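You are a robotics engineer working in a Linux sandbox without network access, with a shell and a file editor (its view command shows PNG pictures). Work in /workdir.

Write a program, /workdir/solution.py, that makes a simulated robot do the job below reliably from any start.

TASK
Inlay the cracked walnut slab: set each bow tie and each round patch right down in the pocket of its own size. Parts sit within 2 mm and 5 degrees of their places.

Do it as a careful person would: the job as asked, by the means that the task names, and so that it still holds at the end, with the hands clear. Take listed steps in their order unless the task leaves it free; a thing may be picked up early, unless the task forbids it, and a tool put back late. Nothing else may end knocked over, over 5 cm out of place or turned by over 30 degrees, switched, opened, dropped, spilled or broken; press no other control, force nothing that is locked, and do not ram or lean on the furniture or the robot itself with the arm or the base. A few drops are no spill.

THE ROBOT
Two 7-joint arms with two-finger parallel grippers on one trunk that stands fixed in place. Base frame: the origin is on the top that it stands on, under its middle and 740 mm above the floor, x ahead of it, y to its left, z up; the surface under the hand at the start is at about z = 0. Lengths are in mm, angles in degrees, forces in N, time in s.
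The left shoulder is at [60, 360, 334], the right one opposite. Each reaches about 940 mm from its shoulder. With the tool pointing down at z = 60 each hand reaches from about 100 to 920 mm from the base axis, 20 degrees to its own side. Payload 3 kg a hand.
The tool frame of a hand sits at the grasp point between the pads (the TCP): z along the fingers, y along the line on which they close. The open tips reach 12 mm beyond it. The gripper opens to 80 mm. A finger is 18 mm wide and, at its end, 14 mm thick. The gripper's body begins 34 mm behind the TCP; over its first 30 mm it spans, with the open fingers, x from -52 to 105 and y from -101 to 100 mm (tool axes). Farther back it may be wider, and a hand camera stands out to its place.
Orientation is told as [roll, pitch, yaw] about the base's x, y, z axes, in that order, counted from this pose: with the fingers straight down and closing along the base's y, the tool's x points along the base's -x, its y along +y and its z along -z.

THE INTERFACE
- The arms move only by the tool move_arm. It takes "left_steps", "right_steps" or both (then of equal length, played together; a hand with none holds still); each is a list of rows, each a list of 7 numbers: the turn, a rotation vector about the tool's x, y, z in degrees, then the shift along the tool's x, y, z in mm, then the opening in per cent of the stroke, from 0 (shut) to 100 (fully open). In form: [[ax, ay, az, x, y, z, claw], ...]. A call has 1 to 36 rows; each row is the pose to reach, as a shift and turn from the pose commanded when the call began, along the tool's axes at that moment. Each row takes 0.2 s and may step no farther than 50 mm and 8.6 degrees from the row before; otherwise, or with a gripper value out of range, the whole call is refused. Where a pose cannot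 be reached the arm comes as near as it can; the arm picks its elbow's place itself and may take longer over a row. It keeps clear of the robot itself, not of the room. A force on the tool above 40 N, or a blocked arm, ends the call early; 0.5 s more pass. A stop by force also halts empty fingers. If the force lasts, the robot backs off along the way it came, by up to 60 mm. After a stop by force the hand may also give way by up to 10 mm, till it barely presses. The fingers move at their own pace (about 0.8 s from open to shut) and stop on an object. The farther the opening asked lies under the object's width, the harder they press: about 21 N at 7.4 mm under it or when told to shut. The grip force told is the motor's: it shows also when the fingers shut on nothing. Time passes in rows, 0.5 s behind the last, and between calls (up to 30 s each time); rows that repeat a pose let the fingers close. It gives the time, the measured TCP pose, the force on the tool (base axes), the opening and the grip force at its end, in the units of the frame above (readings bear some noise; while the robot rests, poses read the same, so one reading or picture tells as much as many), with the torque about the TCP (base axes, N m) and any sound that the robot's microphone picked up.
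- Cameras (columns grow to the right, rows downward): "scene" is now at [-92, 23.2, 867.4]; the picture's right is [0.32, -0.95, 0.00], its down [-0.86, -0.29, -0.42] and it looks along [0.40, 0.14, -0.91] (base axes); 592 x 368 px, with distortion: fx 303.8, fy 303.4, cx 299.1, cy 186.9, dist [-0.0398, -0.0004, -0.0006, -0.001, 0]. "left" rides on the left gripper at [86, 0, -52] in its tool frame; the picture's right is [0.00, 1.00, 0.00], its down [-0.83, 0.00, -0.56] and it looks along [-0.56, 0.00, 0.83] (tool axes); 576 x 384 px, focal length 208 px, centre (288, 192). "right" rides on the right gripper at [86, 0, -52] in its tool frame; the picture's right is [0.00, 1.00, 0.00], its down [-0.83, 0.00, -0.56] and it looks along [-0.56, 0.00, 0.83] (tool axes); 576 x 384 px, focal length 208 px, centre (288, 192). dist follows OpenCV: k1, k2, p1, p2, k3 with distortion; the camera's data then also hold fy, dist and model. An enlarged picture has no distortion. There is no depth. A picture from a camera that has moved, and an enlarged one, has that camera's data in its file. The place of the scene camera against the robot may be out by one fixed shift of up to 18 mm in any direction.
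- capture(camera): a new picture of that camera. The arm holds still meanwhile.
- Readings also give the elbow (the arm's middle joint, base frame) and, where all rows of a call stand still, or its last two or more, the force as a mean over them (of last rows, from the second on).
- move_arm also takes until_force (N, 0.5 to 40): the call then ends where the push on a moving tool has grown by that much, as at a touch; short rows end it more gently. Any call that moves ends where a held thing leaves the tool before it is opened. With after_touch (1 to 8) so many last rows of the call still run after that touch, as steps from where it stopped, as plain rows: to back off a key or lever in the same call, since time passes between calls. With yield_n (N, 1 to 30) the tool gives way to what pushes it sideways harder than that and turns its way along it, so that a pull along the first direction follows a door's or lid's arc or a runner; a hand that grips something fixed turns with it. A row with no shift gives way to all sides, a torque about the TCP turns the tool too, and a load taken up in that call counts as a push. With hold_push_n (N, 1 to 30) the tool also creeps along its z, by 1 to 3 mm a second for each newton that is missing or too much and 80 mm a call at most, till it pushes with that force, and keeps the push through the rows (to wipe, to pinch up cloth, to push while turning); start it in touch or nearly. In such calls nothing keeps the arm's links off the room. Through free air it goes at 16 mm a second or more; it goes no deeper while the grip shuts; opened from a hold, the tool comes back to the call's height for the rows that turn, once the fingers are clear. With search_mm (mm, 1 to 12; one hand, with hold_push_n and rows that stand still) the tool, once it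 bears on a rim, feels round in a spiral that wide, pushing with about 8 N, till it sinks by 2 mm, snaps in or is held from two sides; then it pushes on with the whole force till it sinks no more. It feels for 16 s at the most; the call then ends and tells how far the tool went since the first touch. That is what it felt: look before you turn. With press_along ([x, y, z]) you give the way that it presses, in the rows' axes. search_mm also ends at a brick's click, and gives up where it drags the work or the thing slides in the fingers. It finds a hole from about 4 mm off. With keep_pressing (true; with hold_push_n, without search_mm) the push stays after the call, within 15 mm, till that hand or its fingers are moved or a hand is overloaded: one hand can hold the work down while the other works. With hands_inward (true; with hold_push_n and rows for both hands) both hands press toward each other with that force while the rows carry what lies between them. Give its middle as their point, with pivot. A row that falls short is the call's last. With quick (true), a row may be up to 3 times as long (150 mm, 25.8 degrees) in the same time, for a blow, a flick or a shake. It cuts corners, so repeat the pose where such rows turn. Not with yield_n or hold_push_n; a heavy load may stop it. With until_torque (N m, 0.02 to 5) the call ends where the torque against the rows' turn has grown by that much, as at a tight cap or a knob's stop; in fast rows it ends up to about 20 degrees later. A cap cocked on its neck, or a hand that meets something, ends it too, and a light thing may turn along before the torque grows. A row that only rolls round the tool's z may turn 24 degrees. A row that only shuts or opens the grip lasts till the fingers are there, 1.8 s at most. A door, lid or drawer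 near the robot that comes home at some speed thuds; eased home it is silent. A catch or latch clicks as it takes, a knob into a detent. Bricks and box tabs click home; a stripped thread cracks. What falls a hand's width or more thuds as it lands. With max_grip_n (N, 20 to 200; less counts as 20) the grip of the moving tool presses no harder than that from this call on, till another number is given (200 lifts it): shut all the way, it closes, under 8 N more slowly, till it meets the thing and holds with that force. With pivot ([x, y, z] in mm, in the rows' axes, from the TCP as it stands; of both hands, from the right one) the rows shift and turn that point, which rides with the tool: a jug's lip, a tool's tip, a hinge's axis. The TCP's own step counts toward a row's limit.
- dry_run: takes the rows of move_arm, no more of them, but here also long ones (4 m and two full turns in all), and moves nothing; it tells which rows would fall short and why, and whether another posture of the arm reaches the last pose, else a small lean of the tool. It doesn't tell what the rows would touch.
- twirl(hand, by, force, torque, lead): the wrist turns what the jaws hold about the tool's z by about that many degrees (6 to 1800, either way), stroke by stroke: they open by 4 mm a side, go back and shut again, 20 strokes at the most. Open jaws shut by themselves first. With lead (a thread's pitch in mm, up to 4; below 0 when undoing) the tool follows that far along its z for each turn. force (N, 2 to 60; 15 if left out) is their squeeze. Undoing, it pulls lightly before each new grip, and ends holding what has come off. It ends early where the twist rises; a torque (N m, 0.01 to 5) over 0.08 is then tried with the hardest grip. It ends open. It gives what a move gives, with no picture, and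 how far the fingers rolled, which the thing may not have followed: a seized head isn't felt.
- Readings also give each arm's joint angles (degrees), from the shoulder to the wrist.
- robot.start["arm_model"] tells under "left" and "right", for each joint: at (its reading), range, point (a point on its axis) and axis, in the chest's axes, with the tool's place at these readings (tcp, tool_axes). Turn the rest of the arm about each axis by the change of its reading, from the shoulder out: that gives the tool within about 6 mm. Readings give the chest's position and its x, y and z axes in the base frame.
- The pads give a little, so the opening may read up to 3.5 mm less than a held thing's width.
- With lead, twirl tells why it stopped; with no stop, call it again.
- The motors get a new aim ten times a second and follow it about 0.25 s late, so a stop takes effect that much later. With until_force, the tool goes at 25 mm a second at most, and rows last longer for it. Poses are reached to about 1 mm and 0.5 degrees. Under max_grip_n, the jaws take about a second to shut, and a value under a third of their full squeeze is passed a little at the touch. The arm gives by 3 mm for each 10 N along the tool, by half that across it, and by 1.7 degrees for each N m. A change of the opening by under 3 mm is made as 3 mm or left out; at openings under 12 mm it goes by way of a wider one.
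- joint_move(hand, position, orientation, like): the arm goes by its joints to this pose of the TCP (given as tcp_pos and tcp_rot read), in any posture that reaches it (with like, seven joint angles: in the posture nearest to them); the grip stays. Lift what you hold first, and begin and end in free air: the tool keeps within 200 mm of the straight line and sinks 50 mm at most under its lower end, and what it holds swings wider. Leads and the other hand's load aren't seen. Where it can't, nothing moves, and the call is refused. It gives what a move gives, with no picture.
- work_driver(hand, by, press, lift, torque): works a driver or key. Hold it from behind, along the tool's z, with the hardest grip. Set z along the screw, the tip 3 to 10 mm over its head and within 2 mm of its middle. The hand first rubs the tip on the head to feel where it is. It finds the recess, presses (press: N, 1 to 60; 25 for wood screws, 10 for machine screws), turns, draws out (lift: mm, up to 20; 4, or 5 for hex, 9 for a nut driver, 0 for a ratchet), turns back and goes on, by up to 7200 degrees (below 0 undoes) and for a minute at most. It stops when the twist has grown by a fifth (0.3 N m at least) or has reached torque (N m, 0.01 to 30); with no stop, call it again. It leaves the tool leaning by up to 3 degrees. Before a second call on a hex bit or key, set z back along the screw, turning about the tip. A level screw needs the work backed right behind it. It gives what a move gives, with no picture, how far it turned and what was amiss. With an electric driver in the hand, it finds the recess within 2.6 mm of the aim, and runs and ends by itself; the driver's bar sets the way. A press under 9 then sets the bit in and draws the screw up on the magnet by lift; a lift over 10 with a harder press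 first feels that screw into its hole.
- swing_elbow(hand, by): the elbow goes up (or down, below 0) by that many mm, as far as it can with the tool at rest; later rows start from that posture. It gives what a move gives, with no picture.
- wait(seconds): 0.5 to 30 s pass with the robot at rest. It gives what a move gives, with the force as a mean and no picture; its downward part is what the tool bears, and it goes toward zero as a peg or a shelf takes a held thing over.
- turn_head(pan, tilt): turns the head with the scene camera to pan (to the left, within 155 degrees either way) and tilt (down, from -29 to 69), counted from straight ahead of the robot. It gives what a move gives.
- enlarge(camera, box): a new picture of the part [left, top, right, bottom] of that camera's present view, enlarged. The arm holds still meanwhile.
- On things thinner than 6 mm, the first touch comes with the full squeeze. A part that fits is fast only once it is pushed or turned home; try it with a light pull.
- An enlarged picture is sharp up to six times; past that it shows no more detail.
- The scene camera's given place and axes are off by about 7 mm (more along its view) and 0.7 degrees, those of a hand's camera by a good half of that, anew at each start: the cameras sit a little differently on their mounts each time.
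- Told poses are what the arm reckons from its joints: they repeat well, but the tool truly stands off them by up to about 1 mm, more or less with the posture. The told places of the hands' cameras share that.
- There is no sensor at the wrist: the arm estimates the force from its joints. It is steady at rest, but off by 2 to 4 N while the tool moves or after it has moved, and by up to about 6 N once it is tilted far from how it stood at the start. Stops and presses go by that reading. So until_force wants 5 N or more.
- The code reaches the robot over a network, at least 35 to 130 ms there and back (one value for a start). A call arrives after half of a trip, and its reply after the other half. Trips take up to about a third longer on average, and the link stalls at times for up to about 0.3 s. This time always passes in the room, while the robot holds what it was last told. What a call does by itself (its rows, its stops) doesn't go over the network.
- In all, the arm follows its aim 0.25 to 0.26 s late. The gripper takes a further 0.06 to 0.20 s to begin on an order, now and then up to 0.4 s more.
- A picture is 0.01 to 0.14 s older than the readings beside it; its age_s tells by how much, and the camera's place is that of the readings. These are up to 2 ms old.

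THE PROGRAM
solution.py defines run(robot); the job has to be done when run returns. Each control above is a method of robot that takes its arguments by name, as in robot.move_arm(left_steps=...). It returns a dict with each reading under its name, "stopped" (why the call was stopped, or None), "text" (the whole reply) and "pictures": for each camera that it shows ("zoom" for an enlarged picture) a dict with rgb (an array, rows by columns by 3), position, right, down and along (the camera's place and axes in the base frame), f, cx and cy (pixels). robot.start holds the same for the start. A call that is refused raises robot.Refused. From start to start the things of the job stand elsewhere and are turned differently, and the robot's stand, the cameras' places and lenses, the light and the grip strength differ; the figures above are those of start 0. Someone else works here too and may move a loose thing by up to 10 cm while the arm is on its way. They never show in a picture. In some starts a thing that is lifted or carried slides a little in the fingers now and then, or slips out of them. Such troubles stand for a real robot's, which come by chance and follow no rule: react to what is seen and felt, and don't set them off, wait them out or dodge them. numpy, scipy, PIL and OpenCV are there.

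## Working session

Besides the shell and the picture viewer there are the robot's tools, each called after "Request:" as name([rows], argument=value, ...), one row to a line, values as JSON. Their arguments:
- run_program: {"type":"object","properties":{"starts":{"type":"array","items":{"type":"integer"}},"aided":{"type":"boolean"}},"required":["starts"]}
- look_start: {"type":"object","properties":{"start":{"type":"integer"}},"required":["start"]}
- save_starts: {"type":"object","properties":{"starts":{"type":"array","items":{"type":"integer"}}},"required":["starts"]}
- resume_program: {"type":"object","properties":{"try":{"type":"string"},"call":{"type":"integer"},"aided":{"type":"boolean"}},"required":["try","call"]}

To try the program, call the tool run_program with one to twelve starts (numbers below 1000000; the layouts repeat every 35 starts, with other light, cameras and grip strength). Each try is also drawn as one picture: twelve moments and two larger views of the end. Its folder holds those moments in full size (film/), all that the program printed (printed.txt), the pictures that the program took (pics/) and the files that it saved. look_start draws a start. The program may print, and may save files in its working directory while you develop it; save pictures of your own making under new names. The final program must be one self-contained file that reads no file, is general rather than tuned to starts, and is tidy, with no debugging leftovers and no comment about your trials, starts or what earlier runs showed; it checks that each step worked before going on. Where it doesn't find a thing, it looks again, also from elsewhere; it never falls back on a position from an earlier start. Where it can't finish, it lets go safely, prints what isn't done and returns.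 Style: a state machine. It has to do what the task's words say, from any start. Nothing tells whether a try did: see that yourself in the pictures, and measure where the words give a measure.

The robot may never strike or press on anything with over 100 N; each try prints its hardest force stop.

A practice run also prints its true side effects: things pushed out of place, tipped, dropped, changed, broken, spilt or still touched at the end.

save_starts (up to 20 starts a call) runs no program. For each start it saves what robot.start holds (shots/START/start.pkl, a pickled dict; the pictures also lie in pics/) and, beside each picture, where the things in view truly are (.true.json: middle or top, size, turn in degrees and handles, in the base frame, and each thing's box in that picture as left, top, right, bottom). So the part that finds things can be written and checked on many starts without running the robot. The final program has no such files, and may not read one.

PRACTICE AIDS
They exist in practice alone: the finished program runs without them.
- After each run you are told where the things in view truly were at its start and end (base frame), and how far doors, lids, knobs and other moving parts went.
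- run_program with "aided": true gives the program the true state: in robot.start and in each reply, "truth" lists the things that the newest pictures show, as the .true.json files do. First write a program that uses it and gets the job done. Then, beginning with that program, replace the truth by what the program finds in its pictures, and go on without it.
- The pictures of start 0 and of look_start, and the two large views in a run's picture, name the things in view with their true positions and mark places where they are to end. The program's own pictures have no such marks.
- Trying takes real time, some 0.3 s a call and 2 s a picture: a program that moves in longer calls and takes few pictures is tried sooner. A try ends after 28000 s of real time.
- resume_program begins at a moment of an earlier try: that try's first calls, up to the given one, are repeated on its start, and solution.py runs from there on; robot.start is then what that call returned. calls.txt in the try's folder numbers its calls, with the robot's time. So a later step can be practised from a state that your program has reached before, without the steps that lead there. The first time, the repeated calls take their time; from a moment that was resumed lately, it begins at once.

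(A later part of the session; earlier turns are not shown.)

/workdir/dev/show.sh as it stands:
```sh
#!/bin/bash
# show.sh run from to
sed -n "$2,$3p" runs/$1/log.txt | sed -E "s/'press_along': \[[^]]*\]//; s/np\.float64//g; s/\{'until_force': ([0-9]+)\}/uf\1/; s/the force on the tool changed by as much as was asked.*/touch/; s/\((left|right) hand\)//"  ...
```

View /workdir/tmp/a.png

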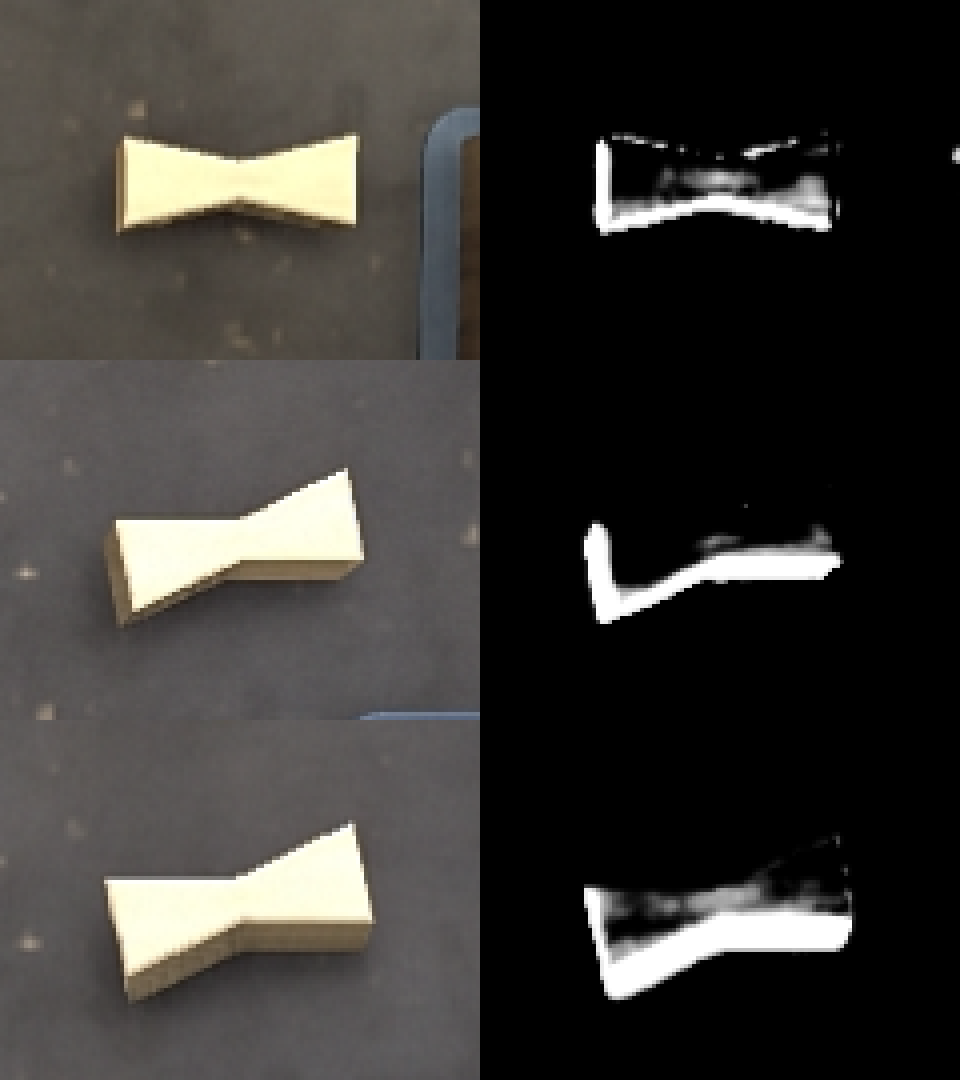

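```bash
cd /workdir; dev/show.sh 023_start62 124 142 210; echo; dev/show.sh 023_start68 155 169 210; echo;  dev/show.sh 023_start44 598 612 210; for s in 62 36 67; do echo $s; grep -E "^  pockets" runs/023_start$s/log.txt | tail -1 | cut -c1-700; grep -E "^  pocket " runs/023_start$s/log.txt | cut -d']' -f1 | tr '\n' ' '; echo; done
```

```text
#99 enlarge left pic24
  fit measure_in_hand [410.2 362.1  86.5] 3.9 seen 0.67 agree 1.0 scale 1.0
#100 enlarge left pic25
  fit fit_pocket [354.3 357.8  39.2] 4.1 seen 0.69 agree 0.97 scale 1.0
  inhand [-0.4  1.  11.9] [-0.003  0.001 -1.   ]
  pocket [354.3, 357.8, 39.0, 4.1] goal [353.9, 356.8, 51.4, -176.0]
== INSERT ('tie', 96)
#101 t144.4 move_ l  [353.7, 357.2, 81.7] [0.0, -0.2, 4.2] F [0.2, 1.0, -1.2] w 18.2 q [111, 10, -96, 171, 47, 14, -27] 
#102 t145.5 move_ l uf12 [354.5, 356.2, 68.3] [0.0, -0.2, 4.2] F [-0.2, 0.9, -0.5] w 18.2 q [83, 6, -70, 171, 43, 9, -25] 
#103 t147.3 move_ l uf7 [353.8, 356.6, 52.1] [0.3, -0.2, 3.8] F [-0.3, 0.0, 0.1] w 18.2 q [62, 12, -44, 168, 62, 9, -40] ['stopped in row 5 : touch
#104 t148.4 wait r {'seconds': 0.6} [490.6, -619.9, 429.6] [0.1, 0.0, -30.0] F [1.7, 0.0, 0.4] w 80.0 q [-28, -11, -3, 116, 0, 74, -1] 
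#105 t149.6 move_ l  [353.8, 356.7, 52.1] [0.3, -0.2, 3.8] F [-0.1, 0.3, -0.2] w 28.3 q [62, 12, -44, 168, 62, 9, -39] 
#106 t150.7 move_ l  [353.9, 356.4, 78.2] [0.3, -0.2, 3.8] F [-0.5, 0.2, 0.0] w 28.3 q [108, 8, -94, 172, 43, 12, -24] 
== PRESS ('tie', 96)
#107 t152.1 move_ l  [353.7, 357.5, 78.3] [0.3, -0.2, 3.8] F [-0.3, 0.5, -0.4] w 0.0 q [108, 8, -94, 172, 43, 12, -25] 
#108 t154.8 move_ l uf8 [353.9, 357.4, 62.2] [0.2, 0.0, 3.9] F [-3.7, 1.5, 8.6] w 0.0 q [64, 6, -51, 171, 42, 7, -24] ['stopped in row 11 : touch
#109 t155.8 move_ l {'hold_push_n': 13, } [354.0, 357.4, 62.1] [0.1, 0.0, 3.8] F [-1.7, 1.1, 4.2] w 0.0 q [64, 6, -51, 171, 41, 7, -24] ['stopped in row 3 : the force on the tool passed its limit at 41 N (the r
#110 t157.2 move_ l  [354.3, 357.3, 93.3] [0.1, 0.0, 3.9] F [-0.2, 0.8, -1.2] w 0.0 q [128, 12, -114, 172, 41, 17, -23] []
== CHOOSE ('tie', 96)

  inhand [-0.8  0.3 12.8] [-0.005 -0.    -1.   ]
  pocket [354.9, 357.4, 39.0, 3.9] goal [354.0, 357.1, 52.3, -176.1]
== INSERT ('tie', 96)
#124 t177.2 move_ l  [354.3, 357.6, 82.3] [0.1, -0.4, 3.7] F [-1.3, 2.8, -1.0] w 18.3 q [112, 11, -96, 171, 48, 14, -28] 
#125 t179.1 move_ l uf12 [354.1, 357.4, 69.3] [-0.3, -0.3, 4.1] F [-3.0, 2.2, -0.9] w 18.3 q [85, 6, -72, 171, 44, 9, -26] 
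#126 t180.7 move_ l uf7 [353.9, 357.3, 54.6] [0.1, -0.2, 3.7] F [-2.6, 2.8, -1.7] w 18.7 q [65, 11, -48, 168, 61, 9, -39] ['stopped in row 5 : touch
#127 t181.9 wait r {'seconds': 0.6} [490.7, -619.0, 430.0] [0.0, 0.0, -30.0] F [0.6, 0.2, 0.0] w 80.0 q [-28, -11, -2, 116, 0, 75, -1] 
#128 t183.0 move_ l  [353.9, 357.3, 54.6] [0.1, -0.2, 3.8] F [-2.5, 3.1, -1.5] w 28.5 q [65, 11, -48, 168, 61, 9, -39] 
#129 t184.2 move_ l  [354.4, 357.7, 80.2] [0.0, -0.2, 3.8] F [-1.5, 2.5, -4.0] w 28.5 q [111, 8, -98, 172, 42, 12, -24] 
== PRESS ('tie', 96)
#130 t185.6 move_ l  [354.4, 357.6, 80.1] [0.0, -0.2, 3.7] F [-1.6, 2.6, -3.9] w 0.0 q [111, 8, -98, 172, 42, 12, -24] 
#131 t188.4 move_ l uf8 [354.2, 357.0, 62.3] [0.1, -0.1, 3.7] F [-4.4, 2.6, 5.3] w 0.0 q [63, 6, -50, 171, 42, 7, -25] ['stopped in row 12 : touch
#132 t189.5 move_ l {'hold_push_n': 13, } [354.1, 356.9, 62.3] [0.0, -0.1, 3.8] F [-4.7, 2.5, 5.9] w 0.0 q [63, 6, -50, 171, 42, 7, -24] ['stopped in row 3 : the force on the tool passed its limit at 44 N (the 
#133 t190.9 move_ l  [354.0, 357.1, 93.8] [-0.1, -0.2, 3.8] F [-2.0, 1.8, -4.7] w 0.0 q [129, 12, -116, 172, 41, 16, -23] []
== CHOOSE ('tie', 96)

== AIM ('round', 25)
#405 enlarge right pic69
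  fit measure_in_hand [ 292.8 -188.7   86.3] 90.2 seen 0.53 agree 1.0 scale 1.0
#406 enlarge right pic70
  fit fit_pocket [ 291.7 -189.6   38.6] -0.0 seen 1.0 agree 1.0 scale 1.0
  inhand [-0.8  0.  12.8] [ 0.002 -0.    -1.   ]
  pocket [291.7, -189.6, 39.0, -0.0] goal [291.8, -190.4, 52.3, -89.8]
== INSERT ('round', 25)
#407 t559.8 move_ r  [292.3, -189.7, 82.4] [0.3, 0.1, 90.2] F [1.2, -0.9, 0.0] w 24.2 q [145, 40, -86, 168, 80, 41, -106] 
#408 t560.9 move_ r uf12 [291.6, -191.1, 68.8] [-0.2, 0.2, 90.2] F [1.4, -0.5, -1.0] w 24.2 q [141, 39, -80, 167, 84, 38, -108] 
#409 t562.7 move_ r uf7 [291.8, -190.3, 51.7] [-0.2, 0.2, 90.2] F [-0.6, 0.3, 1.5] w 24.2 q [135, 40, -73, 165, 89, 38, -111] ['stopped in row 5 : the force on the tool passed its limit at 40 N (the readings ar
#410 t563.9 wait r {'seconds': 0.6} [291.8, -190.3, 51.7] [-0.2, 0.2, 90.2] F [-0.6, 0.1, 1.2] w 24.2 q [135, 40, -73, 165, 89, 38, -111] []
#411 t565.1 move_ r  [291.9, -190.3, 51.7] [-0.2, 0.2, 90.2] F [-0.1, -0.3, 1.2] w 34.2 q [135, 40, -73, 165, 89, 38, -111] []
#412 t566.1 move_ r  [291.8, -190.1, 77.2] [-0.1, 0.2, 90.2] F [-0.1, 0.5, 0.2] w 34.2 q [144, 38, -83, 168, 81, 38, -106] []
== PRESS ('round', 25)
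62
  pockets [(96, [353.6, 357.3, 39.0, 3.9]), (84, [365.4, 299.3, 39.0, -7.7]), (72, [373.5, 189.2, 39.0, -4.7]), (72, [368.8, 243.2, 39.0, 7.3]), (60, [388.2, 83.1, 39.0, -11.7]), (60, [386.9, 135.1, 39.0, 10.4]), (48, [386.0, -14.8, 39.0, -15.4]), (48, [383.6, 32.8, 39.0, 8.2]), (35, [281.3, 290.5, 39.0, 0.0]), (30, [433.8, 26.1, 39.0, 0.0]), (25, [292.0, 110.9, 39.0, 0.0]), (20, [290.1, -29.0, 39.0, -0.0]), (20, [442.5, 266.3, 39.0, 0.0])] slab [360.0, 161.5, 19.5, 90.6] [[-2.14, 2.19, -5.81, 0.11, 0.54, 0.66], [2.1, 0.69, 10.72, 0.02, -0.0, 0.42]]
  pocket [354.3, 357.8, 39.0, 4.1   pocket [366.7, 298.8, 39.0, -7.9   pocket [374.4, 188.8, 39.0, -4.8   pocket [369.7, 242.9, 39.0, 7.1   pocket [387.6, 82.7, 39.0, -12.0   pocket [387.6, 134.9, 39.0, 10.1   pocket [385.5, -14.9, 39.0, -14.9   pocket [380.8, 34.0, 39.0, 7.7   pocket [280.6, 293.1, 39.0, 0.0   pocket [432.0, 26.7, 39.0, 0.0   pocket [289.2, 112.2, 39.0, 0.0   pocket [286.6, -26.9, 39.0, 0.0   pocket [442.5, 267.1, 39.0, -0.0 
36
  pockets [(96, [354.0, 358.1, 39.0, 4.0]), (84, [366.6, 298.9, 39.0, -8.0]), (72, [374.9, 189.1, 39.0, -4.8]), (72, [369.2, 242.8, 39.0, 7.2]), (60, [389.7, 82.8, 39.0, -11.6]), (60, [388.3, 134.9, 39.0, 10.5]), (48, [385.1, 32.5, 39.0, 8.2]), (48, [387.7, -15.6, 39.0, -14.7]), (35, [281.8, 290.5, 39.0, 0.0]), (30, [435.5, 25.7, 39.0, -0.0]), (25, [292.9, 110.5, 39.0, 0.0]), (20, [291.3, -30.0, 39.0, -0.0]), (20, [442.5, 266.0, 39.0, -0.0])] slab [361.4, 160.6, 19.5, 90.7] [[-1.28, 2.76, 1.96, -0.08, 0.08, -0.12], [-1.79, 0.03, 3.8, -0.49, -0.05, 0.29]]
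  pocket [353.9, 357.3, 39.0, 4.0   pocket [367.2, 298.2, 39.0, -7.7   pocket [374.9, 188.1, 39.0, -4.8   pocket [370.5, 241.9, 39.0, 7.2   pocket [389.5, 82.6, 39.0, -11.7   pocket [387.7, 133.5, 39.0, 10.4   pocket [384.9, 32.5, 39.0, 8.2   pocket [387.0, -15.4, 39.0, -14.7   pocket [282.4, 291.3, 39.0, -0.0   pocket [433.6, 25.2, 39.0, -0.0   pocket [292.0, 110.7, 39.0, 0.0   pocket [289.6, -29.0, 39.0, 0.0   pocket [443.5, 265.5, 39.0, 0.0 
67
  pockets [(96, [354.0, 56.7, 39.0, 3.6]), (84, [366.4, -2.3, 39.0, -8.3]), (72, [374.2, -112.7, 39.0, -5.3]), (72, [369.6, -58.5, 39.0, 6.6]), (60, [387.4, -167.4, 39.0, 9.7]), (60, [388.2, -219.8, 39.0, -12.3]), (48, [386.6, -316.0, 39.0, -15.5]), (48, [384.0, -270.4, 39.0, 7.6]), (35, [282.2, -10.5, 39.0, -0.0]), (30, [434.9, -276.7, 39.0, 0.0]), (25, [292.0, -190.7, 39.0, 0.0]), (20, [289.9, -331.2, 39.0, -0.0]), (20, [443.3, -35.5, 39.0, -0.0])] slab [361.0, -141.3, 19.5, 90.5] [[2.62, -1.95, -1.27, -0.65, 0.4, -0.22], [3.85, -0.97, -3.1, -0.04, 0.21, -0.13]]
  pocket [355.3, 56.3, 39.0, 3.9   pocket [367.5, -2.7, 39.0, -8.2   pocket [375.1, -112.6, 39.0, -5.2   pocket [370.9, -58.6, 39.0, 6.9   pocket [386.9, -166.2, 39.0, 9.9   pocket [389.3, -218.5, 39.0, -12.1   pocket [385.5, -315.9, 39.0, -15.2   pocket [382.5, -268.7, 39.0, 7.7   pocket [282.0, -10.6, 39.0, 0.0   pocket [432.7, -275.7, 39.0, 0.0   pocket [291.6, -190.4, 39.0, 0.0   pocket [289.5, -330.9, 39.0, -0.0 
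```

```bash
cd /workdir; n=$(grep -n "pocket \[385.5, -14.9" runs/023_start62/log.txt | cut -d: -f1); dev/show.sh 023_start62 $((n-6)) $((n+42)) 260 | grep -v "joint [lr]  .*\] $"; n=$(grep -n "pocket \[387.0, -15.4" runs/023_start36/log.txt | cut -d: -f1); dev/show.sh 023_start36 $((n)) $((n+16)) 260
```

```text
== AIM ('tie', 48)
#260 enlarge left pic48
  fit measure_in_hand [370.   -9.6  86.5] -15.3 seen 0.55 agree 0.96 scale 1.0
#261 enlarge left pic49
  fit fit_pocket [385.5 -14.9  39.5] -14.9 seen 0.77 agree 1.0 scale 1.0
  inhand [-0.8 -1.  12.8] [ 0.008  0.007 -1.   ]
  pocket [385.5, -14.9, 39.0, -14.9] goal [385.9, -16.0, 52.4, -14.8]
== INSERT ('tie', 48)
#262 t345.6 move_ l  [385.8, -15.8, 82.5] [0.4, 0.4, 165.0] F [0.5, -0.3, -1.3] w 10.6 q [48, 18, 1, 138, -1, 23, -145] []
#263 t346.7 move_ l uf12 [386.1, -16.3, 69.9] [0.3, 0.5, 164.9] F [1.6, -0.3, -0.3] w 10.6 q [48, 20, 1, 138, -1, 22, -145] []
#264 t348.0 move_ l uf7 [386.2, -16.3, 62.0] [0.3, 0.3, 164.9] F [1.6, -0.5, -0.3] w 10.6 q [47, 22, 2, 137, -1, 21, -145] ['stopped in row 4 : touch
#265 t357.7 move_ l {'hold_push_n': 11, , 'search_mm': 3.5} [383.6, -15.0, 53.1] [-0.1, 0.4, 164.1] F [-1.3, -0.4, 1.2] w 10.6 q [47, 23, 2, 137, -4, 20, -144] ['the left tool went since the first touch: [-2.8, 1.3, 0.0]', 'stopped in row 3 : it sank and bears
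#266 t358.8 wait r {'seconds': 0.6} [490.9, -619.7, 429.1] [0.1, 0.0, -30.0] F [3.3, -1.5, 1.2] w 80.0 q [-28, -11, -3, 116, 0, 74, -1] []
#267 t359.9 move_ l  [383.6, -15.0, 53.0] [-0.1, 0.4, 164.1] F [0.5, -0.1, 0.5] w 20.5 q [47, 23, 2, 137, -4, 20, -144] []
#268 t361.1 move_ l  [383.1, -15.0, 79.0] [-0.1, 0.4, 164.1] F [0.9, 0.9, 0.4] w 20.5 q [46, 19, 3, 138, -3, 23, -144] []
== PRESS ('tie', 48)
#269 t362.2 move_ l  [383.3, -15.1, 79.0] [-0.1, 0.4, 164.1] F [0.9, 1.0, 0.3] w 0.0 q [46, 19, 3, 138, -3, 23, -144] []
#270 t365.1 move_ l uf8 [385.0, -15.0, 62.4] [-0.1, 0.4, 164.1] F [0.5, 1.0, 0.1] w 0.0 q [46, 22, 3, 138, -4, 21, -144] ['stopped in row 12 : touch
#271 t366.3 move_ l {'hold_push_n': 13, } [385.1, -15.0, 62.4] [-0.1, 0.3, 164.1] F [-3.1, 5.8, 15.0] w 0.0 q [45, 22, 3, 137, -4, 21, -144] []
#272 t367.2 move_ l  [384.8, -14.3, 88.3] [-0.1, 0.4, 164.1] F [0.1, 0.1, -0.9] w 0.0 q [45, 18, 4, 138, -4, 24, -144] []
== CHOOSE ('tie', 48)
  way left [318.4, 478.2, 23.4, 92.5] tilt 0 cost 142 w 11.7 27.7 taker None
== APPROACH ('tie', 48)
#273 t369.5 joint l  [469.0, 254.2, 65.2] [-7.6, -1.5, -141.7] F [1.0, -0.6, -0.7] w 0.0 q [54, 18, -35, 146, 17, 27, -138] []
#274 t371.6 joint l  [437.7, 478.8, 115.3] [0.0, -0.1, -87.3] F [0.5, 0.5, -1.1] w 0.0 q [71, 19, -81, 154, 42, 29, -134] []
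#275 t372.9 joint l  [318.1, 478.3, 65.6] [0.2, -0.1, -87.5] F [0.2, 0.9, -0.5] w 0.0 q [62, 9, -70, 171, 57, 11, -152] []
#276 t374.3 move_ l  [318.1, 478.4, 65.7] [0.2, -0.1, -87.5] F [0.0, 1.1, -0.4] w 27.9 q [62, 9, -70, 171, 57, 11, -152] []
#277 enlarge left pic50
  fit fit_part [318.7 478.   10.8] -87.8 seen 1.0 agree 1.0 scale 1.002
== PICK ('tie', 48)
#278 t375.6 move_ l uf10 [318.6, 477.8, 49.5] [-0.3, 0.3, -87.5] F [0.7, 0.3, -0.9] w 27.9 q [47, 15, -52, 167, 72, 12, -162] []
#279 t377.1 move_ l uf10 [318.6, 478.0, 22.5] [0.0, -0.4, -87.8] F [-0.8, -0.3, -1.2] w 27.9 q [39, 23, -42, 162, 89, 16, -178] []
#280 t378.5 move_ l  [318.6, 478.0, 22.5] [0.0, -0.4, -88.3] F [-0.6, 0.0, -0.9] w 10.6 q [39, 23, -42, 162, 89, 16, -178] []
#281 t379.7 move_ l  [319.5, 477.3, 66.2] [0.2, 0.1, -87.8] F [-0.1, 0.5, -2.4] w 10.6 q [61, 8, -70, 172, 52, 9, -148] []
#282 enlarge left pic51
  fit measure_in_hand [319.5 477.5  54.7] -87.6 seen 0.58 agree 0.99 scale 1.0
  inhand [ 0.2 -0.  11.5] [-0.014 -0.002 -1.   ]
== CARRY ('tie', 48)
#283 t381.2 joint l  [378.6, 481.8, 83.6] [0.0, -0.4, -87.1] F [-1.0, 0.0, 0.3] w 10.6 q [66, 13, -75, 163, 45, 19, -140] []
#284 t382.2 joint l  [439.5, 477.3, 116.8] [0.3, 0.1, -87.8] F [0.1, 0.9, -0.6] w 10.6 q [73, 21, -82, 154, 44, 30, -136] []
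#285 t383.3 joint l  [449.8, 407.0, 95.8] [-3.6, -1.2, -101.4] F [1.7, 1.0, -1.0] w 10.6 q [70, 19, -69, 153, 39, 30, -136] []
#286 t384.3 joint l  [452.4, 331.7, 83.7] [-5.8, -2.8, -115.4] F [0.7, 1.3, -0.9] w 10.6 q [69, 18, -59, 151, 34, 30, -136] []
#287 t385.6 joint l  [446.5, 254.0, 81.7] [-6.1, -4.2, -129.4] F [-0.6, 0.2, -1.1] w 10.6 q [58, 13, -39, 150, 20, 29, -130] []
#288 t386.6 joint l  [429.9, 176.0, 88.3] [-4.9, -4.4, -143.5] F [-0.2, 0.1, -1.0] w 10.6 q [62, 12, -33, 149, 17, 29, -130] []
#289 t387.6 joint l  [404.0, 101.1, 105.2] [-2.4, -3.4, -157.7] F [1.4, 0.6, -0.6] w 10.6 q [58, 9, -20, 148, 10, 28, -129] []
#290 t388.9 joint l  [369.1, 30.2, 128.2] [-0.1, -0.9, -171.9] F [0.4, 0.1, -0.8] w 10.6 q [50, 6, -3, 146, 2, 28, -127] []
#291 t389.8 joint l  [368.7, 30.5, 98.1] [-0.1, -0.9, -171.9] F [0.9, -0.6, -0.2] w 10.6 q [50, 11, -3, 146, 3, 23, -127] []
== AIM ('tie', 48)
#292 enlarge left pic52
  pocket [387.0, -15.4, 39.0, -14.7] goal [384.8, -15.6, 51.5, -14.9]
== INSERT ('tie', 48)
#308 t408.7 move_ l  [384.3, -15.0, 81.6] [0.0, 0.6, 165.0] F [-0.1, -1.8, 0.3] w 10.9 q [48, 18, 1, 138, -2, 23, -144] 
#309 t409.8 move_ l uf12 [385.4, -15.5, 68.3] [-0.2, 1.1, 165.0] F [0.5, -1.0, 0.7] w 10.9 q [48, 21, 1, 138, -3, 21, -143] 
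#310 t411.2 move_ l uf7 [385.4, -15.7, 61.4] [0.1, 1.3, 165.3] F [-1.5, -1.3, -0.4] w 10.9 q [48, 22, 1, 138, -3, 20, -143] ['stopped in row 4 : touch
#311 t428.8 move_ l {'hold_push_n': 11, , 'search_mm': 3.5} [384.4, -14.7, 53.0] [1.3, 1.1, 164.8] F [1.1, -16.6, 3.8] w 10.9 q [44, 23, 5, 138, -4, 17, -143] ['the left tool went since the first touch: [-1.2, 1.3, -0.2]']
#312 t429.9 wait r {'seconds': 0.6} [490.8, -619.3, 429.7] [0.0, 0.1, -30.0] F [-1.2, -0.3, -0.6] w 0.0 q [-28, -11, -3, 116, -1, 75, -1] 
#313 t431.5 move_ l  [384.2, -14.9, 53.1] [1.3, 1.1, 164.8] F [0.3, -1.7, -0.9] w 20.7 q [44, 23, 5, 138, -4, 18, -143] 
#314 t432.5 move_ l  [383.6, -8.5, 74.9] [0.5, 0.7, 165.3] F [0.8, -1.9, -1.7] w 20.7 q [43, 19, 5, 139, -4, 21, -143] 
== PRESS ('tie', 48)
#315 t433.9 move_ l  [383.7, -8.6, 74.9] [0.5, 0.7, 165.3] F [0.8, -1.8, -1.7] w 0.0 q [43, 19, 5, 139, -4, 21, -143] 
#316 t436.4 move_ l uf8 [385.8, -12.8, 62.5] [0.5, 0.6, 165.3] F [-0.6, -3.2, 1.0] w 0.0 q [43, 21, 5, 138, -5, 20, -142] ['stopped in row 10 : touch
#317 t437.6 move_ l {'hold_push_n': 13, } [385.8, -12.8, 62.3] [0.6, 0.6, 165.2] F [-3.8, 0.8, 13.1] w 0.0 q [43, 21, 5, 138, -5, 20, -142] 
#318 t438.5 move_ l  [385.3, -12.7, 89.2] [0.5, 0.7, 165.3] F [-0.7, -2.9, -3.2] w 0.0 q [42, 17, 6, 139, -4, 23, -143] 
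== CHOOSE ('tie', 48)
  way left [287.7, 552.5, 24.2, -150.0] tilt 15 cost 342 w 35 51 taker None
== APPROACH ('round', 35)
```

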